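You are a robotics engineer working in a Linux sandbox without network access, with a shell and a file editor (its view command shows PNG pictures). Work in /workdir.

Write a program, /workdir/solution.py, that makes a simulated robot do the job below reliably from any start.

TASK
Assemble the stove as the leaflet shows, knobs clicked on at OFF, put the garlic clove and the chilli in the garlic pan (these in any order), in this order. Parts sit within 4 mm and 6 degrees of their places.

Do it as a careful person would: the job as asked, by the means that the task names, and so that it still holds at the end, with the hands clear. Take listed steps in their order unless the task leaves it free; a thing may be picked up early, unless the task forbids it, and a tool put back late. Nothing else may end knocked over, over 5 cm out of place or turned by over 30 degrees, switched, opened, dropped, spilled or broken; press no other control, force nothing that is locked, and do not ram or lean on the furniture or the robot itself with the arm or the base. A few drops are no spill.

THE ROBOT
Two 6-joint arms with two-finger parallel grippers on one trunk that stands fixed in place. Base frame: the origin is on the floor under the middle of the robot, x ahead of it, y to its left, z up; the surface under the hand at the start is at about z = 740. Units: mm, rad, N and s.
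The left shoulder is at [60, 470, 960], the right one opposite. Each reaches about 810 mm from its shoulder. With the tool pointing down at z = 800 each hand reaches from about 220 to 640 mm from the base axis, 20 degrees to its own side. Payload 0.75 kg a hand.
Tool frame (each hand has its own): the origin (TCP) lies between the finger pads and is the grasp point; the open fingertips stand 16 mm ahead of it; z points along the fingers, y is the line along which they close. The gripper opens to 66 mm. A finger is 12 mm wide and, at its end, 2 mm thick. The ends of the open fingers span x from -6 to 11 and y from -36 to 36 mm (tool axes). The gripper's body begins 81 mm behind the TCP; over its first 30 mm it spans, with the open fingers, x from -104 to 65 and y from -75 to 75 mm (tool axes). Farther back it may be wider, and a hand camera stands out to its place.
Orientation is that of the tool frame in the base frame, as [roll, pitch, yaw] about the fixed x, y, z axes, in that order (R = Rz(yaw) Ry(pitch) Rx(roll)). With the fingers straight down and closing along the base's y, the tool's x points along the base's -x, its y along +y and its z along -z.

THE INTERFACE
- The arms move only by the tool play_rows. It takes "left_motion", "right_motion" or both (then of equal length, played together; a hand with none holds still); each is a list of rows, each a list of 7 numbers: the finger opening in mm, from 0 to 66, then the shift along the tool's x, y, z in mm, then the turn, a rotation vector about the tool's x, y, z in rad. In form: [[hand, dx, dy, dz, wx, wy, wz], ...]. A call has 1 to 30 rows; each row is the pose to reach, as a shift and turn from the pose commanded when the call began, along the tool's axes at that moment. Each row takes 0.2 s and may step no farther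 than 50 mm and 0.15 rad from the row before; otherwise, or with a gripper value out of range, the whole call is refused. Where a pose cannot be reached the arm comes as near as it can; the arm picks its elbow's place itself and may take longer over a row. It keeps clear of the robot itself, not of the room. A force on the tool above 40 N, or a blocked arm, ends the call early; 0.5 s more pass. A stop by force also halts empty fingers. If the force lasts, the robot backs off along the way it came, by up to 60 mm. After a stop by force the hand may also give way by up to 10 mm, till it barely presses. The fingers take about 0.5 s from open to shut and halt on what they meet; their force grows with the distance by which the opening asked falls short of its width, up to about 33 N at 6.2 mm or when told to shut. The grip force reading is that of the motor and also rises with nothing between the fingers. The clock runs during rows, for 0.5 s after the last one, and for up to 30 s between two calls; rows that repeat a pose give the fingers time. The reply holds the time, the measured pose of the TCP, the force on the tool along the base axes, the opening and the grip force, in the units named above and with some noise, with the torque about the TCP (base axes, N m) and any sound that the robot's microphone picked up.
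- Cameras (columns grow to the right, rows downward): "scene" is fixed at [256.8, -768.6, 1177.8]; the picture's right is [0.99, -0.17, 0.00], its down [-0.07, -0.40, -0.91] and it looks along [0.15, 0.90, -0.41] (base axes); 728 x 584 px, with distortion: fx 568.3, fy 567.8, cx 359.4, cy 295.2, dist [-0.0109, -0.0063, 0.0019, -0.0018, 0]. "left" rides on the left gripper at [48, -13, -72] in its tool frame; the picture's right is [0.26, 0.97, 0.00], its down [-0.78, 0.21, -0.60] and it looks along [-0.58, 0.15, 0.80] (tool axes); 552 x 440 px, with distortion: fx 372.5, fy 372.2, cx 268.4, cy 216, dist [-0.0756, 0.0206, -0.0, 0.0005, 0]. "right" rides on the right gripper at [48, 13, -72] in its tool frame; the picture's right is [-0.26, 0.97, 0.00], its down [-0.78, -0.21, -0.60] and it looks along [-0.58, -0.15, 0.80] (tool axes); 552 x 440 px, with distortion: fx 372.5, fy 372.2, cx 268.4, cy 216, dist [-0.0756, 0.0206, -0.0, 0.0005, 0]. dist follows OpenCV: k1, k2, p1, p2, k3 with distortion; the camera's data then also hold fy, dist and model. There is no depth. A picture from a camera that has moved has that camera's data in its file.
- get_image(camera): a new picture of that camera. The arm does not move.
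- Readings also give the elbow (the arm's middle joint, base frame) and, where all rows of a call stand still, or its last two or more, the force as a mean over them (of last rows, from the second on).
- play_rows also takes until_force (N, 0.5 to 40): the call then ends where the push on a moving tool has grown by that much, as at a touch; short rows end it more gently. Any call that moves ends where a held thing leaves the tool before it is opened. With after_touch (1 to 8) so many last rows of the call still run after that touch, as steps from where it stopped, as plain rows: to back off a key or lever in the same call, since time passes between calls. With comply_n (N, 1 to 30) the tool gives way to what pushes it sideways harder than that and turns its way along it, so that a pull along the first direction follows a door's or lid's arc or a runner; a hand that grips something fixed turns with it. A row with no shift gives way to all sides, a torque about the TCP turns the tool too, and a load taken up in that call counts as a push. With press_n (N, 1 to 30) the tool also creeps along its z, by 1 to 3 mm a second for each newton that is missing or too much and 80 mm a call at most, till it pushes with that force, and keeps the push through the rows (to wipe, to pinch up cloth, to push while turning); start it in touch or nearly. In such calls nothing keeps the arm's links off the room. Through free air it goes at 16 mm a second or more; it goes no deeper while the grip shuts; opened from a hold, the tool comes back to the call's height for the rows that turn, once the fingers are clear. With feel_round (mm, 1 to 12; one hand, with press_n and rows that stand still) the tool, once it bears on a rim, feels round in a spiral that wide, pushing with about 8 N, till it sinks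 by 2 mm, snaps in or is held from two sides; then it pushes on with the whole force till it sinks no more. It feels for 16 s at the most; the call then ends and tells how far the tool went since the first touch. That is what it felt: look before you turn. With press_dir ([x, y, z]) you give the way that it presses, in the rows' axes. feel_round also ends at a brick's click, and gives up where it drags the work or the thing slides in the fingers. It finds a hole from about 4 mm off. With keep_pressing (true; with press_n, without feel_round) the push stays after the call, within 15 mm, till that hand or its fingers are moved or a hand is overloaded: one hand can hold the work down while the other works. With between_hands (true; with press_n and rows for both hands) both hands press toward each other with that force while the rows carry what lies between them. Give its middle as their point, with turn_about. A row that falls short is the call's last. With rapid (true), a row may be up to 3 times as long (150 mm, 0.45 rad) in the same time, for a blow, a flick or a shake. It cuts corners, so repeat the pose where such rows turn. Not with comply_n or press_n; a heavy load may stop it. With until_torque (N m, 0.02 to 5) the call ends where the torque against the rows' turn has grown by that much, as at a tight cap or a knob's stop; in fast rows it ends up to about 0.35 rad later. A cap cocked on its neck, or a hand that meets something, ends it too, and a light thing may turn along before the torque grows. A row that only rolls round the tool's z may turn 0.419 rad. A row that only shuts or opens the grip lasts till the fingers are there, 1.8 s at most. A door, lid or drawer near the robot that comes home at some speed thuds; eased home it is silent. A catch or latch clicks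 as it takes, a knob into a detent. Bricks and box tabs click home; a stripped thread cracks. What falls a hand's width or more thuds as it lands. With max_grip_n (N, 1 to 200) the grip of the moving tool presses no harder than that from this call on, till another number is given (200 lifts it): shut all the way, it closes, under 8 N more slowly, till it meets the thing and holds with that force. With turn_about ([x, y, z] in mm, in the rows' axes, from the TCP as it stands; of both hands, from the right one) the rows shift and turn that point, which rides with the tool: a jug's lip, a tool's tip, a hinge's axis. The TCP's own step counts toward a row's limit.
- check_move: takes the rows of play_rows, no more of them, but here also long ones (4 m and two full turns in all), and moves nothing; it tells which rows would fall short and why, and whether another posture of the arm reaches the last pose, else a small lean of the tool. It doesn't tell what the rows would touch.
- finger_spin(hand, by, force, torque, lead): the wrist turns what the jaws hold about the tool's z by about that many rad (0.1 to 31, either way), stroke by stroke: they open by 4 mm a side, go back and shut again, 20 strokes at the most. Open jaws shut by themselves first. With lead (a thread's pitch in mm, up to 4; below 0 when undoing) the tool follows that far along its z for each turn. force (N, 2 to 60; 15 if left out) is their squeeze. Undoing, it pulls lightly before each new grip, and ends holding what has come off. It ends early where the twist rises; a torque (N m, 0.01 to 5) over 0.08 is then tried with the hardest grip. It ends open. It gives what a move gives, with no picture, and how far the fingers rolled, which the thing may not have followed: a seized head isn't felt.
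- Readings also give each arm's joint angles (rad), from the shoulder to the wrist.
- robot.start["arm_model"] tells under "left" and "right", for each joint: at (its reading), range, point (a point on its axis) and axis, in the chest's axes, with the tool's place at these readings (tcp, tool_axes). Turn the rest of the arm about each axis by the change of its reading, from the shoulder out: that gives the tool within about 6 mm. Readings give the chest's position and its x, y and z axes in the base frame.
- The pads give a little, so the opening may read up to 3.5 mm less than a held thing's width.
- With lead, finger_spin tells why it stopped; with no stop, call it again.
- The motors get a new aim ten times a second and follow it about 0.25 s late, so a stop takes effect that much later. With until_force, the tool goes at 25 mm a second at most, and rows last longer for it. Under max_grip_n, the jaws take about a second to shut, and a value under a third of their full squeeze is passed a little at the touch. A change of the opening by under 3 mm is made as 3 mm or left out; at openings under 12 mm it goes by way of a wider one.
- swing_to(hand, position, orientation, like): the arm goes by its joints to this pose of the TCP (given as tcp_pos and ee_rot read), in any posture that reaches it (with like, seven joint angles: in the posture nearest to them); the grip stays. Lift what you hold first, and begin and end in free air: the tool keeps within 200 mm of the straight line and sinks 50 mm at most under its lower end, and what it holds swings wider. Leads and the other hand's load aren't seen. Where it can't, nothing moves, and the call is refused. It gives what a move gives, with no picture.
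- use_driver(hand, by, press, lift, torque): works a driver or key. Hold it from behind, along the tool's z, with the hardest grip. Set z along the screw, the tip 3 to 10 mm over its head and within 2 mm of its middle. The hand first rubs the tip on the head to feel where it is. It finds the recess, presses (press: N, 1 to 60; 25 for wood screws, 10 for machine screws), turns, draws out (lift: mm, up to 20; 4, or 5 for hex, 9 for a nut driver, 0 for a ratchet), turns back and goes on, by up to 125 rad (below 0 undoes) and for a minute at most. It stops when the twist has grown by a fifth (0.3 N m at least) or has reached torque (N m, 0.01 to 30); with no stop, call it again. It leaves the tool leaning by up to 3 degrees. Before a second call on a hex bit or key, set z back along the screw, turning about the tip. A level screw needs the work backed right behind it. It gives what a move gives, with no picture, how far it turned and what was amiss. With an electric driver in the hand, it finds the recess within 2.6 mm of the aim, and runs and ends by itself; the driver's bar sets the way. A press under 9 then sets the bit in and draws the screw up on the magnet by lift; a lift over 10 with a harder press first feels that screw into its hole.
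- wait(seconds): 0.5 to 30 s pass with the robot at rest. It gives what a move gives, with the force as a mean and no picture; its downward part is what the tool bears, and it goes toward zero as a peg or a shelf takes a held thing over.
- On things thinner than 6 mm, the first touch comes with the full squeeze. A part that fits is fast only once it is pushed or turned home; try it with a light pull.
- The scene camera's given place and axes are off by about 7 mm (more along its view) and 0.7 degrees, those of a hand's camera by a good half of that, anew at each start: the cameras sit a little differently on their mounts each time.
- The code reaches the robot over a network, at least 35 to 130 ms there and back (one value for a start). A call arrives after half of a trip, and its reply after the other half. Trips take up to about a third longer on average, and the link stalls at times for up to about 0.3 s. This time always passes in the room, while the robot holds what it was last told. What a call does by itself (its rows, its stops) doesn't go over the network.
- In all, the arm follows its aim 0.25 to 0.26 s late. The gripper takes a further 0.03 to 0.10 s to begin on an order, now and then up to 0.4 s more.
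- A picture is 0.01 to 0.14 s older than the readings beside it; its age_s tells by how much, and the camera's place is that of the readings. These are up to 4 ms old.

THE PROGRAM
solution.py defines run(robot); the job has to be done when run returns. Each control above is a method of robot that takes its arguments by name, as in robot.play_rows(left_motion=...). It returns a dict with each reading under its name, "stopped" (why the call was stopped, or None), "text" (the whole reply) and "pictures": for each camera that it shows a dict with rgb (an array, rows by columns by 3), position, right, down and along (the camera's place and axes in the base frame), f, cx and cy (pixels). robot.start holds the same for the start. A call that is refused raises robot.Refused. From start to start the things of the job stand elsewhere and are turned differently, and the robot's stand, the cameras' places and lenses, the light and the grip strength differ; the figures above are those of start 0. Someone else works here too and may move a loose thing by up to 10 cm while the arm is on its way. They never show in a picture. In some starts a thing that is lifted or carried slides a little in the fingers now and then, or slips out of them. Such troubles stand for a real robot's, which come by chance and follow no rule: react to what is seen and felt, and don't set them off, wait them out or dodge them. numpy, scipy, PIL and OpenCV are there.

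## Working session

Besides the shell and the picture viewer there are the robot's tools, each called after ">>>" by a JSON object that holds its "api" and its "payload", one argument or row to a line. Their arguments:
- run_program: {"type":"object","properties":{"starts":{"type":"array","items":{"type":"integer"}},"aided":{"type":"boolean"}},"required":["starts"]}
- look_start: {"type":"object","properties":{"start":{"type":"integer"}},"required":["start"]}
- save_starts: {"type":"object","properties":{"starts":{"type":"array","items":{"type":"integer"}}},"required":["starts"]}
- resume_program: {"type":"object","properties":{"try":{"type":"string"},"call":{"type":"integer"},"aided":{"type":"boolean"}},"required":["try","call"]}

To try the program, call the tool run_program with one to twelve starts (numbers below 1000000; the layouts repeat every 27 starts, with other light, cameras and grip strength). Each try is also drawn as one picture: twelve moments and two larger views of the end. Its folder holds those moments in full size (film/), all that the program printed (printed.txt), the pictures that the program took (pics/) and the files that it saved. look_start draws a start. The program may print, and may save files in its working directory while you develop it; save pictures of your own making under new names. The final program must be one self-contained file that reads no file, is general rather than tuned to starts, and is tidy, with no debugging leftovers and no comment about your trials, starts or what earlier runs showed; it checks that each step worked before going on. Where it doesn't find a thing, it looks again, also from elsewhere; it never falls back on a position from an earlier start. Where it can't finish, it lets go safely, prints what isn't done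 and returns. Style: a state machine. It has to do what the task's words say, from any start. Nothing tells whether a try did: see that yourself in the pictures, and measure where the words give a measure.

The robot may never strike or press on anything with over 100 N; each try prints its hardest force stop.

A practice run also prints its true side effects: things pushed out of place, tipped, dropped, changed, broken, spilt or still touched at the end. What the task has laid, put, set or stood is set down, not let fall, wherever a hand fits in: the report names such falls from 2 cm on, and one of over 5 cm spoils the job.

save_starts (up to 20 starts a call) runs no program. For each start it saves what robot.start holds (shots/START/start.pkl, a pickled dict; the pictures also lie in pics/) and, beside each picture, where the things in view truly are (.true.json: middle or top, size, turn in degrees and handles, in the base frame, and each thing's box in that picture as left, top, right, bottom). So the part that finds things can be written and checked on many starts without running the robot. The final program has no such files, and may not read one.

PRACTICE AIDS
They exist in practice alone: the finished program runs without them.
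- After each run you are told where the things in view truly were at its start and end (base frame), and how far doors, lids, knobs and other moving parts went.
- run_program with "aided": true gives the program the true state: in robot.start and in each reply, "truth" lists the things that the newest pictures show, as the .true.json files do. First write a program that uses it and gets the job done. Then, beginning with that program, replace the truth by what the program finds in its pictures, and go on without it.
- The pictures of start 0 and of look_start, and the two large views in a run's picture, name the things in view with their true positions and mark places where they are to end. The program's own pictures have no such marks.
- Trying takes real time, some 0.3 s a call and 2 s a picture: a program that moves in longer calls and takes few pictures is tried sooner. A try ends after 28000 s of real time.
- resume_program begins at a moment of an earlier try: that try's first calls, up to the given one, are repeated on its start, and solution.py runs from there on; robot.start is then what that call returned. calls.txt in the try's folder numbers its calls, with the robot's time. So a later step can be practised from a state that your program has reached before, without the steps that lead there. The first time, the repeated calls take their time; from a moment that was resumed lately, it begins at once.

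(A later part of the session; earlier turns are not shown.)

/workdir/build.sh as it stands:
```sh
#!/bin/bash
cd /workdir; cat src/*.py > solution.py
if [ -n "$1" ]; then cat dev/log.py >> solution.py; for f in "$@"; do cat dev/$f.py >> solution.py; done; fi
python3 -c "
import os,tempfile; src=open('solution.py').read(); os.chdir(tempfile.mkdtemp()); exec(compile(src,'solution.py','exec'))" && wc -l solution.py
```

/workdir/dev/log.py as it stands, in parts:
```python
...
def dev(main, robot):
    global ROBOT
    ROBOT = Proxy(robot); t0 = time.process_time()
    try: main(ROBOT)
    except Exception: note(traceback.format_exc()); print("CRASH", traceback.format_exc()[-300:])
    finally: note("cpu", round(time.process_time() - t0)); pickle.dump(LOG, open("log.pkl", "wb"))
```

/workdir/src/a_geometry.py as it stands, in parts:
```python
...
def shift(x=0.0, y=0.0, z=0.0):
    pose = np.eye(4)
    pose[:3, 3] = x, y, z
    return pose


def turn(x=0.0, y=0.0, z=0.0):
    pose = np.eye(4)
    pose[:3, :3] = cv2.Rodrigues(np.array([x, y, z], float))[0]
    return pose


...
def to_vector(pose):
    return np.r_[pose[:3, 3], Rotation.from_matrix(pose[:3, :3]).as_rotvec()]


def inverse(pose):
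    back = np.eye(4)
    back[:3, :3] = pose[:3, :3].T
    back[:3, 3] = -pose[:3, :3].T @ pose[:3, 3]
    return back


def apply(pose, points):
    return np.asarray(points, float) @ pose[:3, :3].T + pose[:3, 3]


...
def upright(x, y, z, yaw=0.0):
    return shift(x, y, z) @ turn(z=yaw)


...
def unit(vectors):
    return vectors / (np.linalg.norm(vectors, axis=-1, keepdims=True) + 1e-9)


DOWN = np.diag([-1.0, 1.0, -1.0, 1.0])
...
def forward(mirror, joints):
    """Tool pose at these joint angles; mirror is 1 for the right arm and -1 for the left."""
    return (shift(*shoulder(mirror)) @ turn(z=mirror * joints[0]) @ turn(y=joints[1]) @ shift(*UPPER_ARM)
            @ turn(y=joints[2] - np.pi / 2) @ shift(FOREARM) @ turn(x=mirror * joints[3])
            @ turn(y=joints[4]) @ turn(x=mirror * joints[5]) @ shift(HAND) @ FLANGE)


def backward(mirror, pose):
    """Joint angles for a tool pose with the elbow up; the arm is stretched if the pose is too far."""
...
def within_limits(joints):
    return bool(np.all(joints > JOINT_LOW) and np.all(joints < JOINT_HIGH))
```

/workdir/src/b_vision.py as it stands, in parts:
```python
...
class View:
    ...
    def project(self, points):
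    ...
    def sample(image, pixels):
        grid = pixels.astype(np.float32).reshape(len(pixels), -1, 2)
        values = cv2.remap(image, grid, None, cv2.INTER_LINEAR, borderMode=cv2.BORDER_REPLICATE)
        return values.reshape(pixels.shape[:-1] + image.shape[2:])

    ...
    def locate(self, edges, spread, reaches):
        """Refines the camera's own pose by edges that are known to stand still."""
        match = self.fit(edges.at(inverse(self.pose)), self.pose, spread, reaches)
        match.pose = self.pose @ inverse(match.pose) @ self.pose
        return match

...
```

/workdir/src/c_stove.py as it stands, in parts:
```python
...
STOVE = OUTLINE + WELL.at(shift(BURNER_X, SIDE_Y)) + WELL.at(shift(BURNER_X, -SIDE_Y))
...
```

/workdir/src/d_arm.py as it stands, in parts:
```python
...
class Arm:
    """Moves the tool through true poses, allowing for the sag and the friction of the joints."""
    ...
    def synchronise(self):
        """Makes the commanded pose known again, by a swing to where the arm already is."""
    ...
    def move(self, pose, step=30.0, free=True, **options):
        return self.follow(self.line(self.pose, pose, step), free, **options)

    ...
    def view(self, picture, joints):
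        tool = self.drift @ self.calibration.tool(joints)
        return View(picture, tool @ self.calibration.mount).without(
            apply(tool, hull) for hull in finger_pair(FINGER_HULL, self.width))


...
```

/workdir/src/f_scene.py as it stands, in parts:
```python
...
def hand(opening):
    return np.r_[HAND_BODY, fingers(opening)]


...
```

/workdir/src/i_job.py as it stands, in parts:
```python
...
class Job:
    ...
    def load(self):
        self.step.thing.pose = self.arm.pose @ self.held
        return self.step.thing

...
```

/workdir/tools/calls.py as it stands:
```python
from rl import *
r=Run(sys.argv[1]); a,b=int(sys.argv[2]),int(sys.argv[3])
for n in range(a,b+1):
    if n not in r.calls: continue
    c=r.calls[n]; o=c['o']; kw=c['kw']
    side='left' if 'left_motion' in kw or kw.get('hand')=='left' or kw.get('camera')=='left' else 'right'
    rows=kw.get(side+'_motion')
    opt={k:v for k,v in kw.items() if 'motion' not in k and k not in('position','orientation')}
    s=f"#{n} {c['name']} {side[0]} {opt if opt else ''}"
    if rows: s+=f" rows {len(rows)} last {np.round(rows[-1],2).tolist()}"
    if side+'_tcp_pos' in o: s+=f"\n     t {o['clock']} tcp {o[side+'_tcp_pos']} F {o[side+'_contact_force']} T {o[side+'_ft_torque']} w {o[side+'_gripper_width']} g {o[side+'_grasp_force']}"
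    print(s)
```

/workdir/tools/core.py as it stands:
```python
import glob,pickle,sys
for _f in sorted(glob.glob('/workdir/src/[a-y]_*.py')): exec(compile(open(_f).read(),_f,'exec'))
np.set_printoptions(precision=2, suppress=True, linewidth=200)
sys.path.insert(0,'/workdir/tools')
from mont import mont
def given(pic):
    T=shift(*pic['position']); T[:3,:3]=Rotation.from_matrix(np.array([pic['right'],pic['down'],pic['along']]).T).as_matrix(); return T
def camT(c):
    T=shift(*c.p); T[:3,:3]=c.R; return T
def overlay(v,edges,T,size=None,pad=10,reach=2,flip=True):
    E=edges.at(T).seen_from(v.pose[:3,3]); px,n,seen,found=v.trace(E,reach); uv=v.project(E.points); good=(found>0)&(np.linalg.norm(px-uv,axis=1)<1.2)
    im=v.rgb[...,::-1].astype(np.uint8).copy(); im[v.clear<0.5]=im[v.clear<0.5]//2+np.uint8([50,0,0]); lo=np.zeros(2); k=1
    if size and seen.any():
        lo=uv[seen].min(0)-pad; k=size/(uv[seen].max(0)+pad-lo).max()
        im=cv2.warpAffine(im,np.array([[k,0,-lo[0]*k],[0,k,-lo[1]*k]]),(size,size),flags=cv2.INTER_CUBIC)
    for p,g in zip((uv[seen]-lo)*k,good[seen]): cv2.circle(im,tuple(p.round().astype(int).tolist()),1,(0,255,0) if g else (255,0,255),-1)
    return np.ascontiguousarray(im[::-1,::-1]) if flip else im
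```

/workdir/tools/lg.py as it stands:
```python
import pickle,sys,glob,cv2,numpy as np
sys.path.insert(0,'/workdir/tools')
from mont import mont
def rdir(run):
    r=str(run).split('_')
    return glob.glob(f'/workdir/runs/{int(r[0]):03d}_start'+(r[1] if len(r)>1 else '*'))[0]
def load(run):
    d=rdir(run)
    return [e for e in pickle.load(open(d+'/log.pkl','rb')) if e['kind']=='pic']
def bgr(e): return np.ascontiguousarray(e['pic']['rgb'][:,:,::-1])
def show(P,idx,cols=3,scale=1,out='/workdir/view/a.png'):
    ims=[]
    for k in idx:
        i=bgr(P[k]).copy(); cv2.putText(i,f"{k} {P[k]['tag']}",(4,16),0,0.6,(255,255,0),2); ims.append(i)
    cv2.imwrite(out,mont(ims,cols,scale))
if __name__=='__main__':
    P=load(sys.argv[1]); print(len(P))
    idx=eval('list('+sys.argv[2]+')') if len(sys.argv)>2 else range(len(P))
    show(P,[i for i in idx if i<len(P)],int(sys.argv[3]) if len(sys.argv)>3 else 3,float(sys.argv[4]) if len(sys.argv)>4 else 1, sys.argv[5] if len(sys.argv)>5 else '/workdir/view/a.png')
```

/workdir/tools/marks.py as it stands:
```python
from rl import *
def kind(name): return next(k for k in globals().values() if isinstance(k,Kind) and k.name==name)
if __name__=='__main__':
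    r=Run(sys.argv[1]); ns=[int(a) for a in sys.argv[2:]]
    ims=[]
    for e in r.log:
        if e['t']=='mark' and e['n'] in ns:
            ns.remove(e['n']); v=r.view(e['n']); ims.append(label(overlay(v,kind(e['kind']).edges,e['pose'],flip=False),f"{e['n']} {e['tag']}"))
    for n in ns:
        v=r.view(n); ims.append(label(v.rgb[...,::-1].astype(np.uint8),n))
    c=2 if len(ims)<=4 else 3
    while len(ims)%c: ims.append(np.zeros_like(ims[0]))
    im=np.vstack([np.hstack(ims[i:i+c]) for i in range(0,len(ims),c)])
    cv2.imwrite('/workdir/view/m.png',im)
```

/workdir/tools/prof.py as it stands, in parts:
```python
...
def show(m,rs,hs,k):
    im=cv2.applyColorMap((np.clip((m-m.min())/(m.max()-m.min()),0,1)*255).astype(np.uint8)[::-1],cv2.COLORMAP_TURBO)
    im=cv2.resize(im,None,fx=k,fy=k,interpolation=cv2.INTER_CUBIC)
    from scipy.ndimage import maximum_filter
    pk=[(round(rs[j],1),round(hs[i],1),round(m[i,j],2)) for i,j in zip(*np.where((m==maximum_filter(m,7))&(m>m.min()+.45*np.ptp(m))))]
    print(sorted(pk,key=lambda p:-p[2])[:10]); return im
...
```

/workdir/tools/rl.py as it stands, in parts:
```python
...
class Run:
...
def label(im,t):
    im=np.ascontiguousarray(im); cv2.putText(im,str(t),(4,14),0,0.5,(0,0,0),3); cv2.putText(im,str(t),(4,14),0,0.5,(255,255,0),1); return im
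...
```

>>> {"api": "run_program", "payload": {
  "starts": [0,18],
  "aided": true
}}

```text
start 0: the program ran to its end; ended at 193 s after 91 calls; force stops 0; side effects: none; picture: runs/012_start0/film.png
truly, at the start (base frame, mm): table stove body middle [429.0, 287.0, 780.0], turned -89.0 degrees; drip bowl middle [627.0, -80.0, 757.0], turned -91.0 degrees; large burner head middle [330.0, -31.0, 766.0], turned -91.0 degrees; large burner cap middle [430.0, -194.0, 749.0], turned -91.0 degrees; pan support middle [605.0, 669.0, 761.0], turned -93.0 degrees; drip bowl middle [455.0, -78.0, 757.0], turned -91.0 degrees; small burner head middle [665.0, -200.0, 766.0], turned -91.0 degrees; small burner cap middle [329.0, -111.0, 749.0], turned -91.0 degrees; pan support middle [397.0, 679.0, 761.0], turned -93.0 degrees; stirring spoon middle [575.0, -262.0, 757.0], turned -91.0 degrees; garlic pan middle [717.0, 193.0, 770.0], turned -91.0 degrees; stove knob middle [328.0, -186.0, 756.0], turned -66.0 degrees; stove knob middle [327.0, -251.0, 756.0], turned -131.0 degrees; garlic clove middle [501.0, -198.0, 753.0], turned -21.0 degrees; pan top [717.0, 257.0, 744.0], turned -91.0 degrees; chilli middle [586.0, -198.0, 752.0], turned 4.0 degrees
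truly, at the end (base frame, mm): table stove body middle [429.0, 287.0, 780.0], turned -89.0 degrees; drip bowl middle [626.0, -80.0, 757.0], turned -91.0 degrees; large burner head middle [306.0, -54.0, 766.0], turned -87.0 degrees; large burner cap middle [430.0, -195.0, 749.0], turned -91.0 degrees; drip bowl middle [440.0, -76.0, 757.0], turned -94.0 degrees; small burner head middle [665.0, -200.0, 766.0], turned -91.0 degrees; small burner cap middle [328.0, -112.0, 749.0], turned -91.0 degrees; pan support middle [397.0, 679.0, 761.0], turned -93.0 degrees; stirring spoon middle [574.0, -262.0, 757.0], turned -91.0 degrees; garlic pan middle [717.0, 193.0, 770.0], turned -91.0 degrees; stove knob middle [328.0, -187.0, 756.0], turned -66.0 degrees; stove knob middle [327.0, -252.0, 756.0], turned -131.0 degrees; garlic clove middle [500.0, -199.0, 753.0], turned -21.0 degrees; pan top [717.0, 257.0, 744.0], turned -91.0 degrees; chilli middle [585.0, -198.0, 752.0], turned 4.0 degrees; dishcloth middle [414.0, -503.0, 753.0], its own corners [[555.0, -470.0, 741.0], [494.0, -615.0, 741.0], [298.0, -498.0, 741.0], [350.0, -342.0, 741.0]], 41% lying open
Not done: drip bowl in the large well; drip bowl in the small well; pan support over the large burner; pan support over the small burner; knob on the large burner's spindle; knob on the small burner's spindle; spoon in its rest; pan on the small burner

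start 18: the program ran to its end; ended at 230 s after 98 calls; force stops 1, the hardest at 40 N; side effects: none; picture: runs/012_start18/film.png
truly, at the start (base frame, mm): table stove body middle [373.0, 140.0, 780.0], turned -84.0 degrees; drip bowl middle [580.0, -225.0, 757.0], turned -90.0 degrees; large burner head middle [283.0, -180.0, 766.0], turned -90.0 degrees; large burner cap middle [385.0, -342.0, 749.0], turned -90.0 degrees; pan support middle [561.0, 532.0, 761.0], turned -93.0 degrees; drip bowl middle [408.0, -225.0, 757.0], turned -90.0 degrees; small burner head middle [620.0, -345.0, 766.0], turned -90.0 degrees; small burner cap middle [283.0, -260.0, 749.0], turned -90.0 degrees; pan support middle [353.0, 543.0, 761.0], turned -93.0 degrees; stirring spoon middle [531.0, -408.0, 757.0], turned -90.0 degrees; garlic pan middle [663.0, 57.0, 770.0], turned -92.0 degrees; stove knob middle [283.0, -335.0, 756.0], turned -65.0 degrees; stove knob middle [283.0, -400.0, 756.0], turned -130.0 degrees; garlic clove middle [456.0, -345.0, 753.0], turned -20.0 degrees; pan top [665.0, 121.0, 744.0], turned -92.0 degrees; chilli middle [541.0, -344.0, 752.0], turned 5.0 degrees
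truly, at the end (base frame, mm): table stove body middle [373.0, 140.0, 780.0], turned -84.0 degrees; drip bowl middle [580.0, -225.0, 757.0], turned -90.0 degrees; large burner head middle [288.0, -170.0, 766.0], turned -89.0 degrees; large burner cap middle [385.0, -342.0, 749.0], turned -90.0 degrees; pan support middle [561.0, 532.0, 761.0], turned -93.0 degrees; drip bowl middle [281.0, -78.0, 825.0], turned -42.0 degrees; small burner head middle [620.0, -345.0, 766.0], turned -90.0 degrees; small burner cap middle [283.0, -260.0, 749.0], turned -90.0 degrees; pan support middle [353.0, 543.0, 761.0], turned -93.0 degrees; stirring spoon middle [531.0, -408.0, 757.0], turned -90.0 degrees; garlic pan middle [663.0, 57.0, 770.0], turned -92.0 degrees; stove knob middle [283.0, -335.0, 756.0], turned -65.0 degrees; stove knob middle [283.0, -400.0, 756.0], turned -130.0 degrees; garlic clove middle [456.0, -345.0, 753.0], turned -20.0 degrees; chilli middle [541.0, -343.0, 752.0], turned 5.0 degrees; grate tray middle [457.0, 538.0, 746.0], turned -93.0 degrees
Not done: drip bowl in the large well; drip bowl in the small well; pan support over the large burner; pan support over the small burner; knob on the large burner's spindle; knob on the small burner's spindle; spoon in its rest; pan on the small burner
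```

```bash
cd /workdir && cut -c1-220 runs/012_start0/out.txt | tail -n +4; cut -c1-220 runs/012_start18/out.txt | tail -n +4; cd tools; python3 calls.py 12_0 59 70
```

```text
#58 t=137 PLAN drip bowl in the large well try 1 left cost 2.8 tilt 45 from (22.4 -362.5 744.7|-0.5 -0.1 -0) to (35.0 130.0 792.2|0.0 0.0 -90)
   #60 track d[0. 0. 0.] 0.91 (19.9 -361.6 743.0|-0.3 0.2 -0) was (2.5 -0.9 1.7|-0.5 -0.1 0) T(20 -365 757|-92)
   #70 grasp PLAN w 17.8 0.0 
#70 t=163 PLAN drip bowl in the large well try 2 left cost 2.9 tilt 44 from (19.9 -361.6 743.0|-0.3 0.2 -0) to (35.0 130.0 792.2|0.0 0.0 -90)
   #72 track d[0. 0. 0.] 0.90 (19.7 -362.2 743.0|-0.2 0.2 -0) was (0.2 0.6 -0.0|-0.3 0.2 0) T(20 -365 757|-92)
   #82 grasp PLAN w 17.3 0.1 
#82 t=179 PLAN drip bowl in the large well try 3 left cost 2.9 tilt 44 from (19.7 -362.2 743.0|-0.2 0.2 -0) to (35.0 130.0 792.2|0.0 0.0 -90)
   #84 track d[0. 0. 0.] 0.88 (5.6 -360.7 743.2|-0.2 0.2 0) was (14.1 -1.5 -0.2|-0.2 0.2 -0) T(6 -363 757|-95)
#84 t=181 PLAN drip bowl in the large well try 4 left cost 2.9 tilt 44 from (5.6 -360.7 743.2|-0.2 0.2 0) to (35.0 130.0 792.2|0.0 0.0 -90)
   #86 track d[0. 0. 0.] 0.91 (5.6 -360.7 743.1|-0.2 0.2 0) was (0.0 0.1 0.1|-0.2 0.2 0) T(6 -363 757|-95)
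  #89 play_rows  ["left hand out of reach, approached as far as the arm can: row 2 (row 2: the arm would meet the robot's body; short by 3.0 mm and 0.0 rad)"]
#87 grasp EXC Stopped()
#90 RECOVER FINISH (5.6 -360.7 743.1|-0.2 0.2 0)
cpu 42
#58 t=133 PLAN drip bowl in the large well try 1 right cost 3.2 tilt 44 from (-3.2 -367.3 744.2|-0.3 0.3 0) to (-112.0 -203.0 810.0|0.0 0.0 135)
   #62 track d[0. 0. 0.] 0.78 (-1.6 -361.1 744.6|-0.1 0.1 0) was (-1.5 -6.3 -0.4|-0.3 0.3 0) T(-3 -367 757|-96)
  #65 play_rows STOP ['stopped in row 2 (right hand): the force on the tool passed its limit at 40 N (the readings are from after the stop); the commanded pose is now the measured one']
#63 grasp EXC Stopped()
#66 RECOVER SEEK (-1.6 -361.1 744.6|-0.1 0.1 0)
#68 SEEK PLAN (-4.9 -363.5 744.4|-0.4 0.4 0)
#71 t=172 PLAN drip bowl in the large well try 3 right cost 3.2 tilt 46 from (-4.9 -363.5 744.4|-0.4 0.4 0) to (-112.0 -203.0 810.0|0.0 0.0 45)
   #73 track d[0. 0. 0.] 0.81 (-3.2 -364.7 746.9|-0.2 0.0 0) was (-1.8 1.2 -2.5|-0.4 0.4 0) T(-3 -367 757|-96)
   #78 grasp CARRY w 10.6 33.3 (-0.2 0.4 -0.2|-0.4 0.4 0)
   #81 load d[-0.4 -1.6 -1.4] False slid (-2.8 -1.5 -8.9|1.7 7.2 2) at (-115.3 -208.1 824.9|-3.3 6.5 47) T(-115 -211 833|-49) w 8.4
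     #83 bring 7: (-0.3 0.4 7.8|-0.0 -0.2 0) [2.8, 1.0, 3.0]
     #86 bring 4: (-0.2 -0.1 4.5|-0.2 -0.1 0) [-2.5, -2.6, 7.9]
     #87 bring 0: (0.1 0.9 4.1|0.1 -0.3 -0) [-2.3, -4.6, 11.6]
   #91 track d[-0.5 -1.  -0.4] 0.74 (-112.7 -207.3 812.0|-0.2 -0.2 -0) was (0.8 5.2 -2.0|0.0 0.0 45) T(-114 -207 825|-48)
   CHECK PLAN
#91 t=204 PLAN drip bowl in the large well try 4 left cost 2.4 tilt 44 from (-112.7 -207.3 812.0|-0.2 -0.2 -0) to (35.0 130.0 792.2|0.0 0.0 -75)
   #94 track d[0. 0. 0.] NONE (-112.7 -207.3 812.0|-0.2 -0.2 -0) T(-114 -207 825|-48)
#95 SEEK PLAN (-113.0 -206.9 813.4|-0.2 -0.1 -0)
#97 PLAN -> State.FINISH drip bowl in the large well
cpu 44
#59 play_rows l  rows 21 last [18.0, 146.9, -321.14, 53.65, -0.39, -0.25, 1.34]
     t 147.5 tcp [342.4, -60.4, 805.2] F [-0.8, 1.8, 3.2] T [0.09, 0.0, 0.05] w 18.3 g 0.1
#60 get_image l {'camera': 'left'}
#61 play_rows l  rows 3 last [18.0, 0.85, 2.68, 21.26, -0.0, -0.01, -0.02]
     t 148.9 tcp [359.7, -66.6, 802.8] F [-1.4, 5.6, 10.5] T [0.12, 0.18, -0.01] w 17.4 g 0.1
#62 play_rows l  rows 3 last [18.0, 1.2, -14.44, 2.23, 0.02, 0.0, 0.02]
     t 150.1 tcp [359.3, -67.8, 802.5] F [1.0, -0.6, 16.1] T [0.21, 0.31, -0.04] w 16.7 g 0.0
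#63 play_rows l  rows 3 last [18.0, 2.49, -8.5, 2.98, 0.01, 0.01, 0.01]
     t 151.4 tcp [358.3, -65.6, 801.6] F [-0.4, 3.4, 19.5] T [0.16, 0.38, -0.11] w 16.6 g 0.1
#64 play_rows l  rows 3 last [18.0, 0.31, -7.69, 3.23, 0.01, 0.0, 0.0]
     t 152.6 tcp [358.0, -65.4, 801.1] F [-1.1, 8.5, 25.1] T [0.19, 0.55, -0.18] w 16.1 g 0.2
#65 play_rows l  rows 3 last [18.0, 0.82, -7.42, 3.3, 0.01, 0.0, 0.01]
     t 153.8 tcp [357.9, -65.7, 800.7] F [-1.7, 8.8, 27.6] T [0.21, 0.53, -0.16] w 15.6 g 0.0
#66 play_rows l  rows 7 last [18.0, 1.85, 2.92, 27.57, -0.0, 0.0, -0.01]
     t 155.9 tcp [375.4, -78.8, 796.6] F [-3.3, 9.8, 33.7] T [0.2, 1.18, -0.03] w 15.2 g 0.0
#67 play_rows l  rows 6 last [18.0, 0.48, -8.2, -1.27, 0.01, 0.01, 0.01]
     t 157.7 tcp [375.5, -78.3, 795.7] F [1.0, 2.1, 32.5] T [0.18, 1.12, -0.11] w 15.1 g 0.0
#68 play_rows l {'max_grip_n': 200.0} rows 5 last [0.0, -12.75, 39.87, -19.74, -0.06, -0.05, -0.04]
     t 159.3 tcp [372.5, -76.4, 786.5] F [-0.2, 4.9, 9.9] T [-0.05, 0.29, -0.04] w 0.0 g 25.2
#69 play_rows l {'max_grip_n': 200.0} rows 4 last [18.0, 1.54, -8.98, 3.8, 0.02, 0.0, -0.0]
     t 160.8 tcp [378.3, -77.6, 793.0] F [1.0, 1.9, 18.0] T [0.11, 0.52, -0.07] w 15.9 g 0.0
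#70 play_rows l  rows 6 last [18.0, -3.71, 13.84, -52.86, -0.02, -0.02, -0.01]
     t 162.6 tcp [343.9, -60.1, 800.0] F [3.7, -6.4, -2.7] T [-0.03, 0.0, -0.05] w 17.8 g 0.0
```

```bash
cd /workdir/tools && python3 -c "
from rl import *
r=Run('12_0'); o=r.calls[89]['o']; print({k:v for k,v in o.items() if k.startswith('left')})
T=shift(*o['left_tcp_pos']); T[:3,:3]=Rotation.from_euler('xyz',o['left_ee_rot']).as_matrix(); print(T, apply(T,[0,0,-200]))
"; python3 marks.py 12_18 81 91 94 62
```

```text
{'left_tcp_pos': [349.1, -60.3, 792.8], 'left_ee_rot': [2.342, 0.01, 1.287], 'left_contact_force': [7.1, 1.3, 23.0], 'left_ft_torque': [-0.07, 0.56, -0.02], 'left_gripper_width': 14.8, 'left_grasp_force': 0.0, 'left_joint angles': [1.269, 0.873, 0.0, 1.321, -1.061, 0.747, 0.161], 'left_elbow': [139.9, 214.2, 1107.1], 'left hand out of reach, approached as far as the arm can': "row 2 (row 2: the arm would meet the robot's body; short by 3.0 mm and 0.0 rad)", "left joints allow a turn about the tool's z of": [0.0, -2.793]}
[[  0.28   0.67   0.69 349.1 ]
 [  0.96  -0.19  -0.21 -60.3 ]
 [ -0.01   0.72  -0.7  792.8 ]
 [  0.     0.     0.     1.  ]] [211.81 -18.81 932.19]
```

View /workdir/view/m.png

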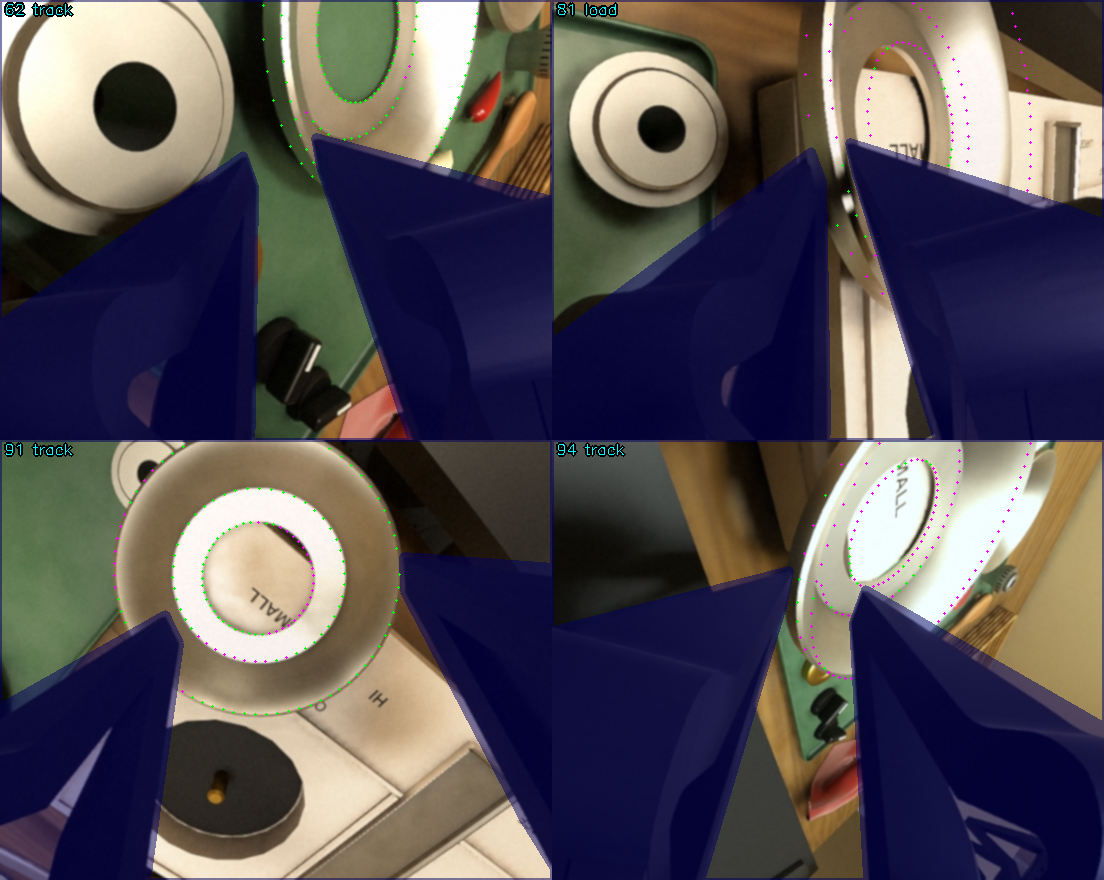

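```bash
cd /workdir && cat > dev/body.py <<'E'
def main(robot):
    rng = np.random.default_rng(0); out = []
    arm = Arm(robot, "left"); arm.synchronise(); right = Arm(robot, "right"); right.synchronise(); right.move(upright(330, -430, 950) @ DOWN)
    arm.move(upright(380, 100, 950) @ DOWN); origin = inverse(forward(-1, arm.command))
    while len(out) < 700:
        T = shift(rng.uniform(170, 420), rng.uniform(-200, 600), rng.uniform(755, 950)) @ turn(*rng.uniform(-.75, .75, 2), 0) @ turn(z=rng.uniform(-3.1, 3.1)) @ DOWN
        q = backward(-1, T)
        if not within_limits(q) or abs(q[5]) > 2.5 or apply(T, [0, 0, -200])[0] > 330: continue
        o = robot.check_move(left_motion=[[20] + to_vector(origin @ T).tolist()]); out.append((T, q, o["text"]))
    pickle.dump(out, open("body.pkl", "wb"))
def run(robot): dev(main, robot)
E
./build.sh body
cd tools && cat > t21.py <<'E'
from prof import *
views=[]
for rn in ('10_0','10_18','12_0','12_18'):
    r=Run(rn)
    for (n,side),e in sorted(r.views.items()):
        if 4<n<36:
            v=r.view(n,side); m=v.locate(STOVE,(1,1,1,.004,.004,.004),(4,3,2))
            if m.seen>.2 and m.found>.8: v.pose=m.pose; views.append(v)
print(len(views)); ims=[]
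def linemap(mk,ds,hs):
    acc=np.zeros((len(hs),len(ds))); cnt=acc.copy()
    for v in views:
        g=v.tones.mean(2); gx,gy=cv2.Sobel(g,cv2.CV_32F,1,0,ksize=1),cv2.Sobel(g,cv2.CV_32F,0,1,ksize=1)
        for i,h in enumerate(hs):
            uv=v.project(mk(ds[:,None],h)); t=unit(np.gradient(uv,axis=1)); ok=v.sample(v.clear,uv)>.99
            d=np.abs(v.sample(gx,uv)*t[...,1]-v.sample(gy,uv)*t[...,0]); acc[i]+=(d/(d+0.05)*ok).sum(1); cnt[i]+=ok.sum(1)
    return acc/np.maximum(cnt,1)
S=lambda *a:np.stack(np.broadcast_arrays(*a),-1); u=np.linspace(-75,75,20); ds,hs=np.arange(85,113,.2),np.arange(-3,13,.2)
for name,mk in (('front',lambda d,h:S(35-d,-130+u,810+h)),('back',lambda d,h:S(35+d,-130+u,810+h)),('outer',lambda d,h:S(35+u,-130-d,810+h)),('inner',lambda d,h:S(35+u,-130+d,810+h))):
    ims.append(label(show(linemap(mk,ds,hs),ds,hs,4),name))
cv2.imwrite('/workdir/view/m.png',np.vstack([np.hstack(ims[:2]),np.hstack(ims[2:])]))
E
sed -i 's/pk=\[(round(rs\[j\],1),round(hs\[i\],1),round(m\[i,j\],2))/pk=[(round(float(rs[j]),1),round(float(hs[i]),1),round(float(m[i,j]),2))/' prof.py; python3 t21.py
```

```text
1529 solution.py
60
[(97.4, 5.0, 0.74), (94.4, -0.4, 0.72), (96.6, -1.4, 0.68), (94.6, 1.6, 0.67), (100.0, 5.4, 0.6), (100.2, 7.0, 0.6)]
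[(105.6, 0.2, 0.89), (103.4, 3.0, 0.88), (91.6, 1.0, 0.83), (92.8, 3.2, 0.83), (95.2, -1.2, 0.79), (90.2, 5.0, 0.77), (89.0, 6.8, 0.76), (88.0, 7.2, 0.76), (90.0, 3.2, 0.75), (89.8, 10.0, 0.7)]
[(110.2, 0.2, 0.91), (95.4, -2.2, 0.76), (94.6, -1.2, 0.74), (94.2, -0.4, 0.74), (95.2, 0.8, 0.73), (96.2, -0.4, 0.7), (92.8, -1.2, 0.69), (105.4, 12.6, 0.64), (99.6, 8.6, 0.59), (98.0, 0.8, 0.58)]
[(97.4, 5.8, 0.89), (101.2, 3.2, 0.87), (103.4, 0.0, 0.85), (98.8, 4.4, 0.85), (103.4, -1.4, 0.83), (103.4, 1.2, 0.83), (104.6, 1.8, 0.83), (104.4, 2.8, 0.83), (99.8, 3.0, 0.83), (101.0, 0.0, 0.79)]
```

>>> {"api": "run_program", "payload": {
  "starts": [0],
  "aided": true
}}

```text
start 0: the program ran to its end; ended at 95 s after 704 calls; force stops 0; side effects: none; picture: runs/013_start0/film.png
truly, at the start (base frame, mm): table stove body middle [429.0, 287.0, 780.0], turned -89.0 degrees; drip bowl middle [627.0, -80.0, 757.0], turned -91.0 degrees; large burner head middle [330.0, -31.0, 766.0], turned -91.0 degrees; large burner cap middle [430.0, -194.0, 749.0], turned -91.0 degrees; pan support middle [605.0, 669.0, 761.0], turned -93.0 degrees; drip bowl middle [455.0, -78.0, 757.0], turned -91.0 degrees; small burner head middle [665.0, -200.0, 766.0], turned -91.0 degrees; small burner cap middle [329.0, -111.0, 749.0], turned -91.0 degrees; pan support middle [397.0, 679.0, 761.0], turned -93.0 degrees; stirring spoon middle [575.0, -262.0, 757.0], turned -91.0 degrees; garlic pan middle [717.0, 193.0, 770.0], turned -91.0 degrees; stove knob middle [328.0, -186.0, 756.0], turned -66.0 degrees; stove knob middle [327.0, -251.0, 756.0], turned -131.0 degrees; garlic clove middle [501.0, -198.0, 753.0], turned -21.0 degrees; pan top [717.0, 257.0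, 744.0], turned -91.0 degrees; chilli middle [586.0, -198.0, 752.0], turned 4.0 degrees
truly, at the end (base frame, mm): table stove body middle [429.0, 287.0, 780.0], turned -89.0 degrees; drip bowl middle [627.0, -80.0, 757.0], turned -91.0 degrees; large burner head middle [330.0, -31.0, 766.0], turned -91.0 degrees; large burner cap middle [430.0, -194.0, 749.0], turned -91.0 degrees; pan support middle [605.0, 669.0, 761.0], turned -93.0 degrees; drip bowl middle [455.0, -78.0, 757.0], turned -91.0 degrees; small burner head middle [665.0, -200.0, 766.0], turned -91.0 degrees; small burner cap middle [329.0, -111.0, 749.0], turned -91.0 degrees; pan support middle [397.0, 679.0, 761.0], turned -93.0 degrees; stirring spoon middle [575.0, -262.0, 757.0], turned -91.0 degrees; garlic pan middle [717.0, 193.0, 770.0], turned -91.0 degrees; stove knob middle [328.0, -186.0, 756.0], turned -66.0 degrees; stove knob middle [327.0, -251.0, 756.0], turned -131.0 degrees; garlic clove middle [501.0, -198.0, 753.0], turned -21.0 degrees; pan top [717.0, 257.0, 744.0], turned -91.0 degrees; chilli middle [586.0, -198.0, 752.0], turned 4.0 degrees
```

View /workdir/view/m.png

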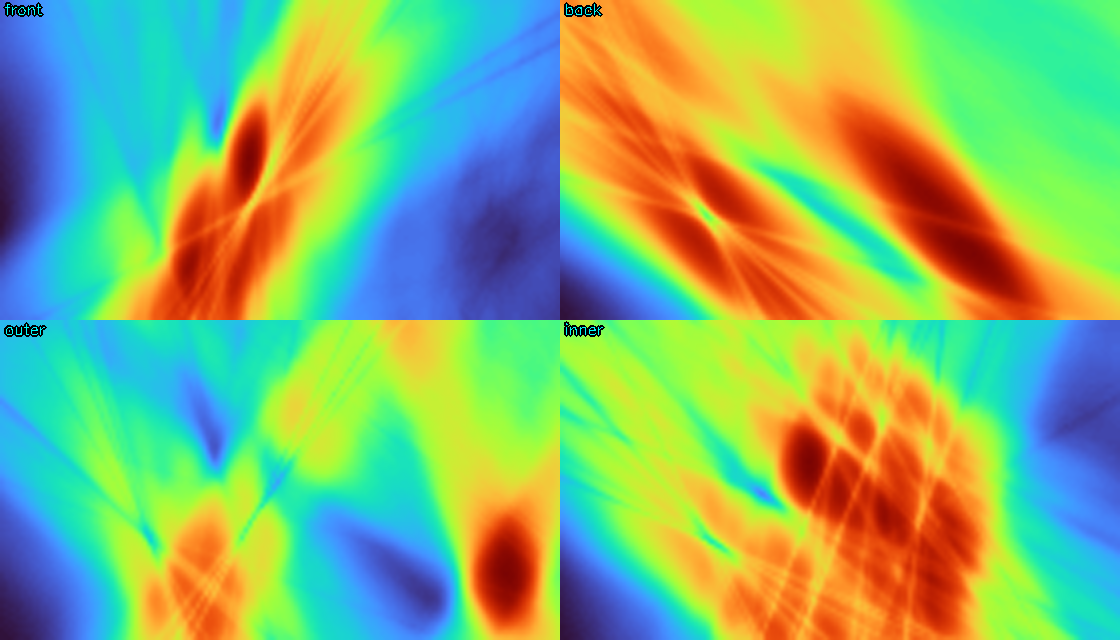

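```bash
cd /workdir/tools && python3 - <<'E'
from rl import *
import re,collections
D=pickle.load(open('/workdir/runs/013_start0/body.pkl','rb'))
c=collections.Counter(re.sub(r'-?[\d.]+','#',t)[:200] for _,_,t in D)
for k,n in c.most_common(8): print(n,k)
print([t for _,_,t in D if 'body' in t][:2])
E
```

```text
486 every row is in reach
76 left hand would fall short: row # (row #: the arm would meet the robot's body; short by # mm and # rad; no clear posture reaches the last pose from here)
60 left hand would fall short: row # (row #: the arm would meet the robot's body; short by # mm and # rad; no clear posture reaches the last pose from here; it does with the tool turned by [#, #, #] rad 
47 left hand would fall short: row # (row #: joint # at its end (# is at the shoulder); short by # mm and # rad; another posture of the arm reaches the last pose)
17 left hand would fall short: row # (row #: joint # at its end (# is at the shoulder); short by # mm and # rad; no clear posture reaches the last pose from here; it does with the tool turned by [#, #, #
11 left hand would fall short: row # (row #: joint # at its end (# is at the shoulder); short by # mm and # rad; no clear posture reaches the last pose from here)
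2 left hand would fall short: row # (row #: the arm can't take that pose from this posture; short by # mm and # rad; no clear posture reaches the last pose from here; it does with the tool turned by [#,
1 left hand would fall short: row # (row #: the arm can't take that pose from this posture; short by # mm and # rad; another posture of the arm reaches the last pose)
["left hand would fall short: row 1 (row 1: the arm would meet the robot's body; short by 57.0 mm and 0.227 rad; no clear posture reaches the last pose from here)", "left hand would fall short: row 1 (row 1: the arm would meet the robot's body; short by 5.0 mm and 0.017 rad; no clear posture reaches the last pose from here; it does with the tool turned by [-0.035, 0.244, -0.052] rad about the base axes)"]
```

```bash
cd /workdir/tools && cat > t22.py <<'E'
from rl import *
D=pickle.load(open('/workdir/runs/013_start0/body.pkl','rb'))
D=[(T,q,'body' in t) for T,q,t in D if 'body' in t or 'every' in t]; y=np.array([d[2] for d in D])
P=np.array([apply(T,hand(20)) for T,_,_ in D]); 
from scipy.optimize import differential_evolution as de
def dist(p): return np.maximum(np.maximum(P[...,0]-p[0],P[...,2]-p[1]),np.abs(P[...,1])-p[2]).min(1)
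r=de(lambda p:np.logaddexp(0,np.where(y,1,-1)*dist(p)/4).sum(),[(100,330),(740,1100),(100,900)],seed=0,maxiter=40); d=dist(r.x)
print(r.x,r.fun,'bad clear',np.sort(d[y])[::-1][:12],'ok inside',np.sort(d[~y])[:12])
for i in np.argsort(-d*y)[:8]: print(D[i][0][:3,3],D[i][0][:3,2],D[i][1],d[i].round())
E
python3 t22.py
```

```text
[177.37 862.36 684.4 ] 144.4834033764064 bad clear [35.01 30.97 23.34 21.99 18.19 16.56 14.03 13.73 12.32  9.42  7.48  7.12] ok inside [-24.9  -15.95 -15.27 -14.11 -12.73 -12.5  -10.85 -10.72  -8.32  -8.04  -7.23  -6.5 ]
[186.86 418.61 915.14] [ 0.3  -0.15 -0.94] [ 0.31 -1.01  2.81  0.06  1.01 -1.09] 35.0
[280.15 369.64 933.2 ] [ 0.59 -0.6  -0.54] [-0.19 -0.59  2.9   1.44  0.79  1.68] 31.0
[185.71 436.07 902.  ] [ 0.45 -0.2  -0.87] [-0.19 -1.22  2.94  0.35  1.01 -0.71] 23.0
[180.95 470.16 901.46] [ 0.46  0.59 -0.66] [ 1.33 -0.46  2.87 -0.64  1.4  -1.23] 22.0
[207.91 577.16 887.24] [ 0.18  0.56 -0.81] [ 0.05 -0.59  2.87 -0.84  0.87  2.31] 18.0
[224.88 595.82 864.88] [ 0.18  0.56 -0.81] [-0.11 -0.39  2.85 -1.02  0.68 -0.18] 17.0
[210.56 492.66 826.99] [-0.35 -0.07 -0.93] [-0.17 -0.02  2.56  0.02  0.96 -1.96] 14.0
[207.44 169.11 846.18] [-0.25  0.18 -0.95] [1.04 0.34 1.9  0.14 1.19 0.3 ] 14.0
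```

```bash
cd /workdir/tools && cat > t22.py <<'E'
from rl import *
D=pickle.load(open('/workdir/runs/013_start0/body.pkl','rb'))
D=[(T,q,'body' in t) for T,q,t in D if ('body' in t or 'every' in t) and q[2]<2.7]; y=np.array([d[2] for d in D]); print(len(y),y.sum())
TT=np.array([d[0] for d in D])
from scipy.optimize import differential_evolution as de
def dist(p,TT=TT):
    C=np.array([[p[2],0,p[3],1],[p[5],0,p[6],1],[p[8],p[9],p[10],1],[p[8],-p[9],p[10],1],[0,0,0,1]]); R=np.array([p[4],p[7],p[11],p[11],p[12]])
    P=np.einsum('nij,kj->nki',TT,C); b=np.stack([P[...,0]-p[0],P[...,2]-p[1]],-1)
    return (np.linalg.norm(np.maximum(b,0),axis=-1)+np.minimum(b.max(-1),0)-R).min(1)
r=de(lambda p:np.logaddexp(0,np.where(y,1,-1)*dist(p)/3).sum(),[(60,260),(700,950),(-130,-30),(-160,-60),(10,120),(-20,80),(-220,-50),(10,120),(-30,30),(0,90),(-140,-50),(10,120),(0,80)],seed=0,maxiter=250,popsize=10); d=dist(r.x)
print(r.x,r.fun,'bad clear',np.sort(d[y])[::-1][:12],'ok inside',np.sort(d[~y])[:12])
for i in np.argsort(-d*y)[:5]: print(D[i][0][:3,3],D[i][0][:3,2],D[i][1],d[i].round())
T=shift(349.1,-60.3,792.8); T[:3,:3]=Rotation.from_euler('xyz',[2.342,.01,1.287]).as_matrix(); print(dist(r.x,T[None]))
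E
python3 t22.py
```

```text
565 108
[ 170.95  858.08  -70.63 -137.38   33.2    -3.45 -116.51   65.36    0.48   37.5   -50.     34.39   19.16] 48.1861442348688 bad clear [10.14  9.7   5.98  5.61  4.21  1.92  1.41  0.39 -0.02 -0.21 -1.06 -1.25] ok inside [-13.81 -11.54 -11.22  -9.09  -2.3   -1.39  -0.79  -0.56  -0.17   0.12   0.34   1.48]
[207.44 169.11 846.18] [-0.25  0.18 -0.95] [1.04 0.34 1.9  0.14 1.19 0.3 ] 10.0
[171.54 376.93 886.94] [-0.27  0.23 -0.93] [ 0.7  -0.24  2.51 -0.    1.24  1.23] 10.0
[187.96 490.25 876.6 ] [-0.5   0.37 -0.78] [ 0.23 -0.06  2.5  -0.25  1.34 -0.55] 6.0
[197.87 489.86 764.48] [-0.58  0.25 -0.78] [ 0.12  0.42  2.46 -0.23  0.93  0.95] 6.0
[191.1  542.79 869.92] [-0.28  0.22 -0.94] [-0.16 -0.29  2.62 -0.3   1.08 -0.84] 4.0
[33.15]
```

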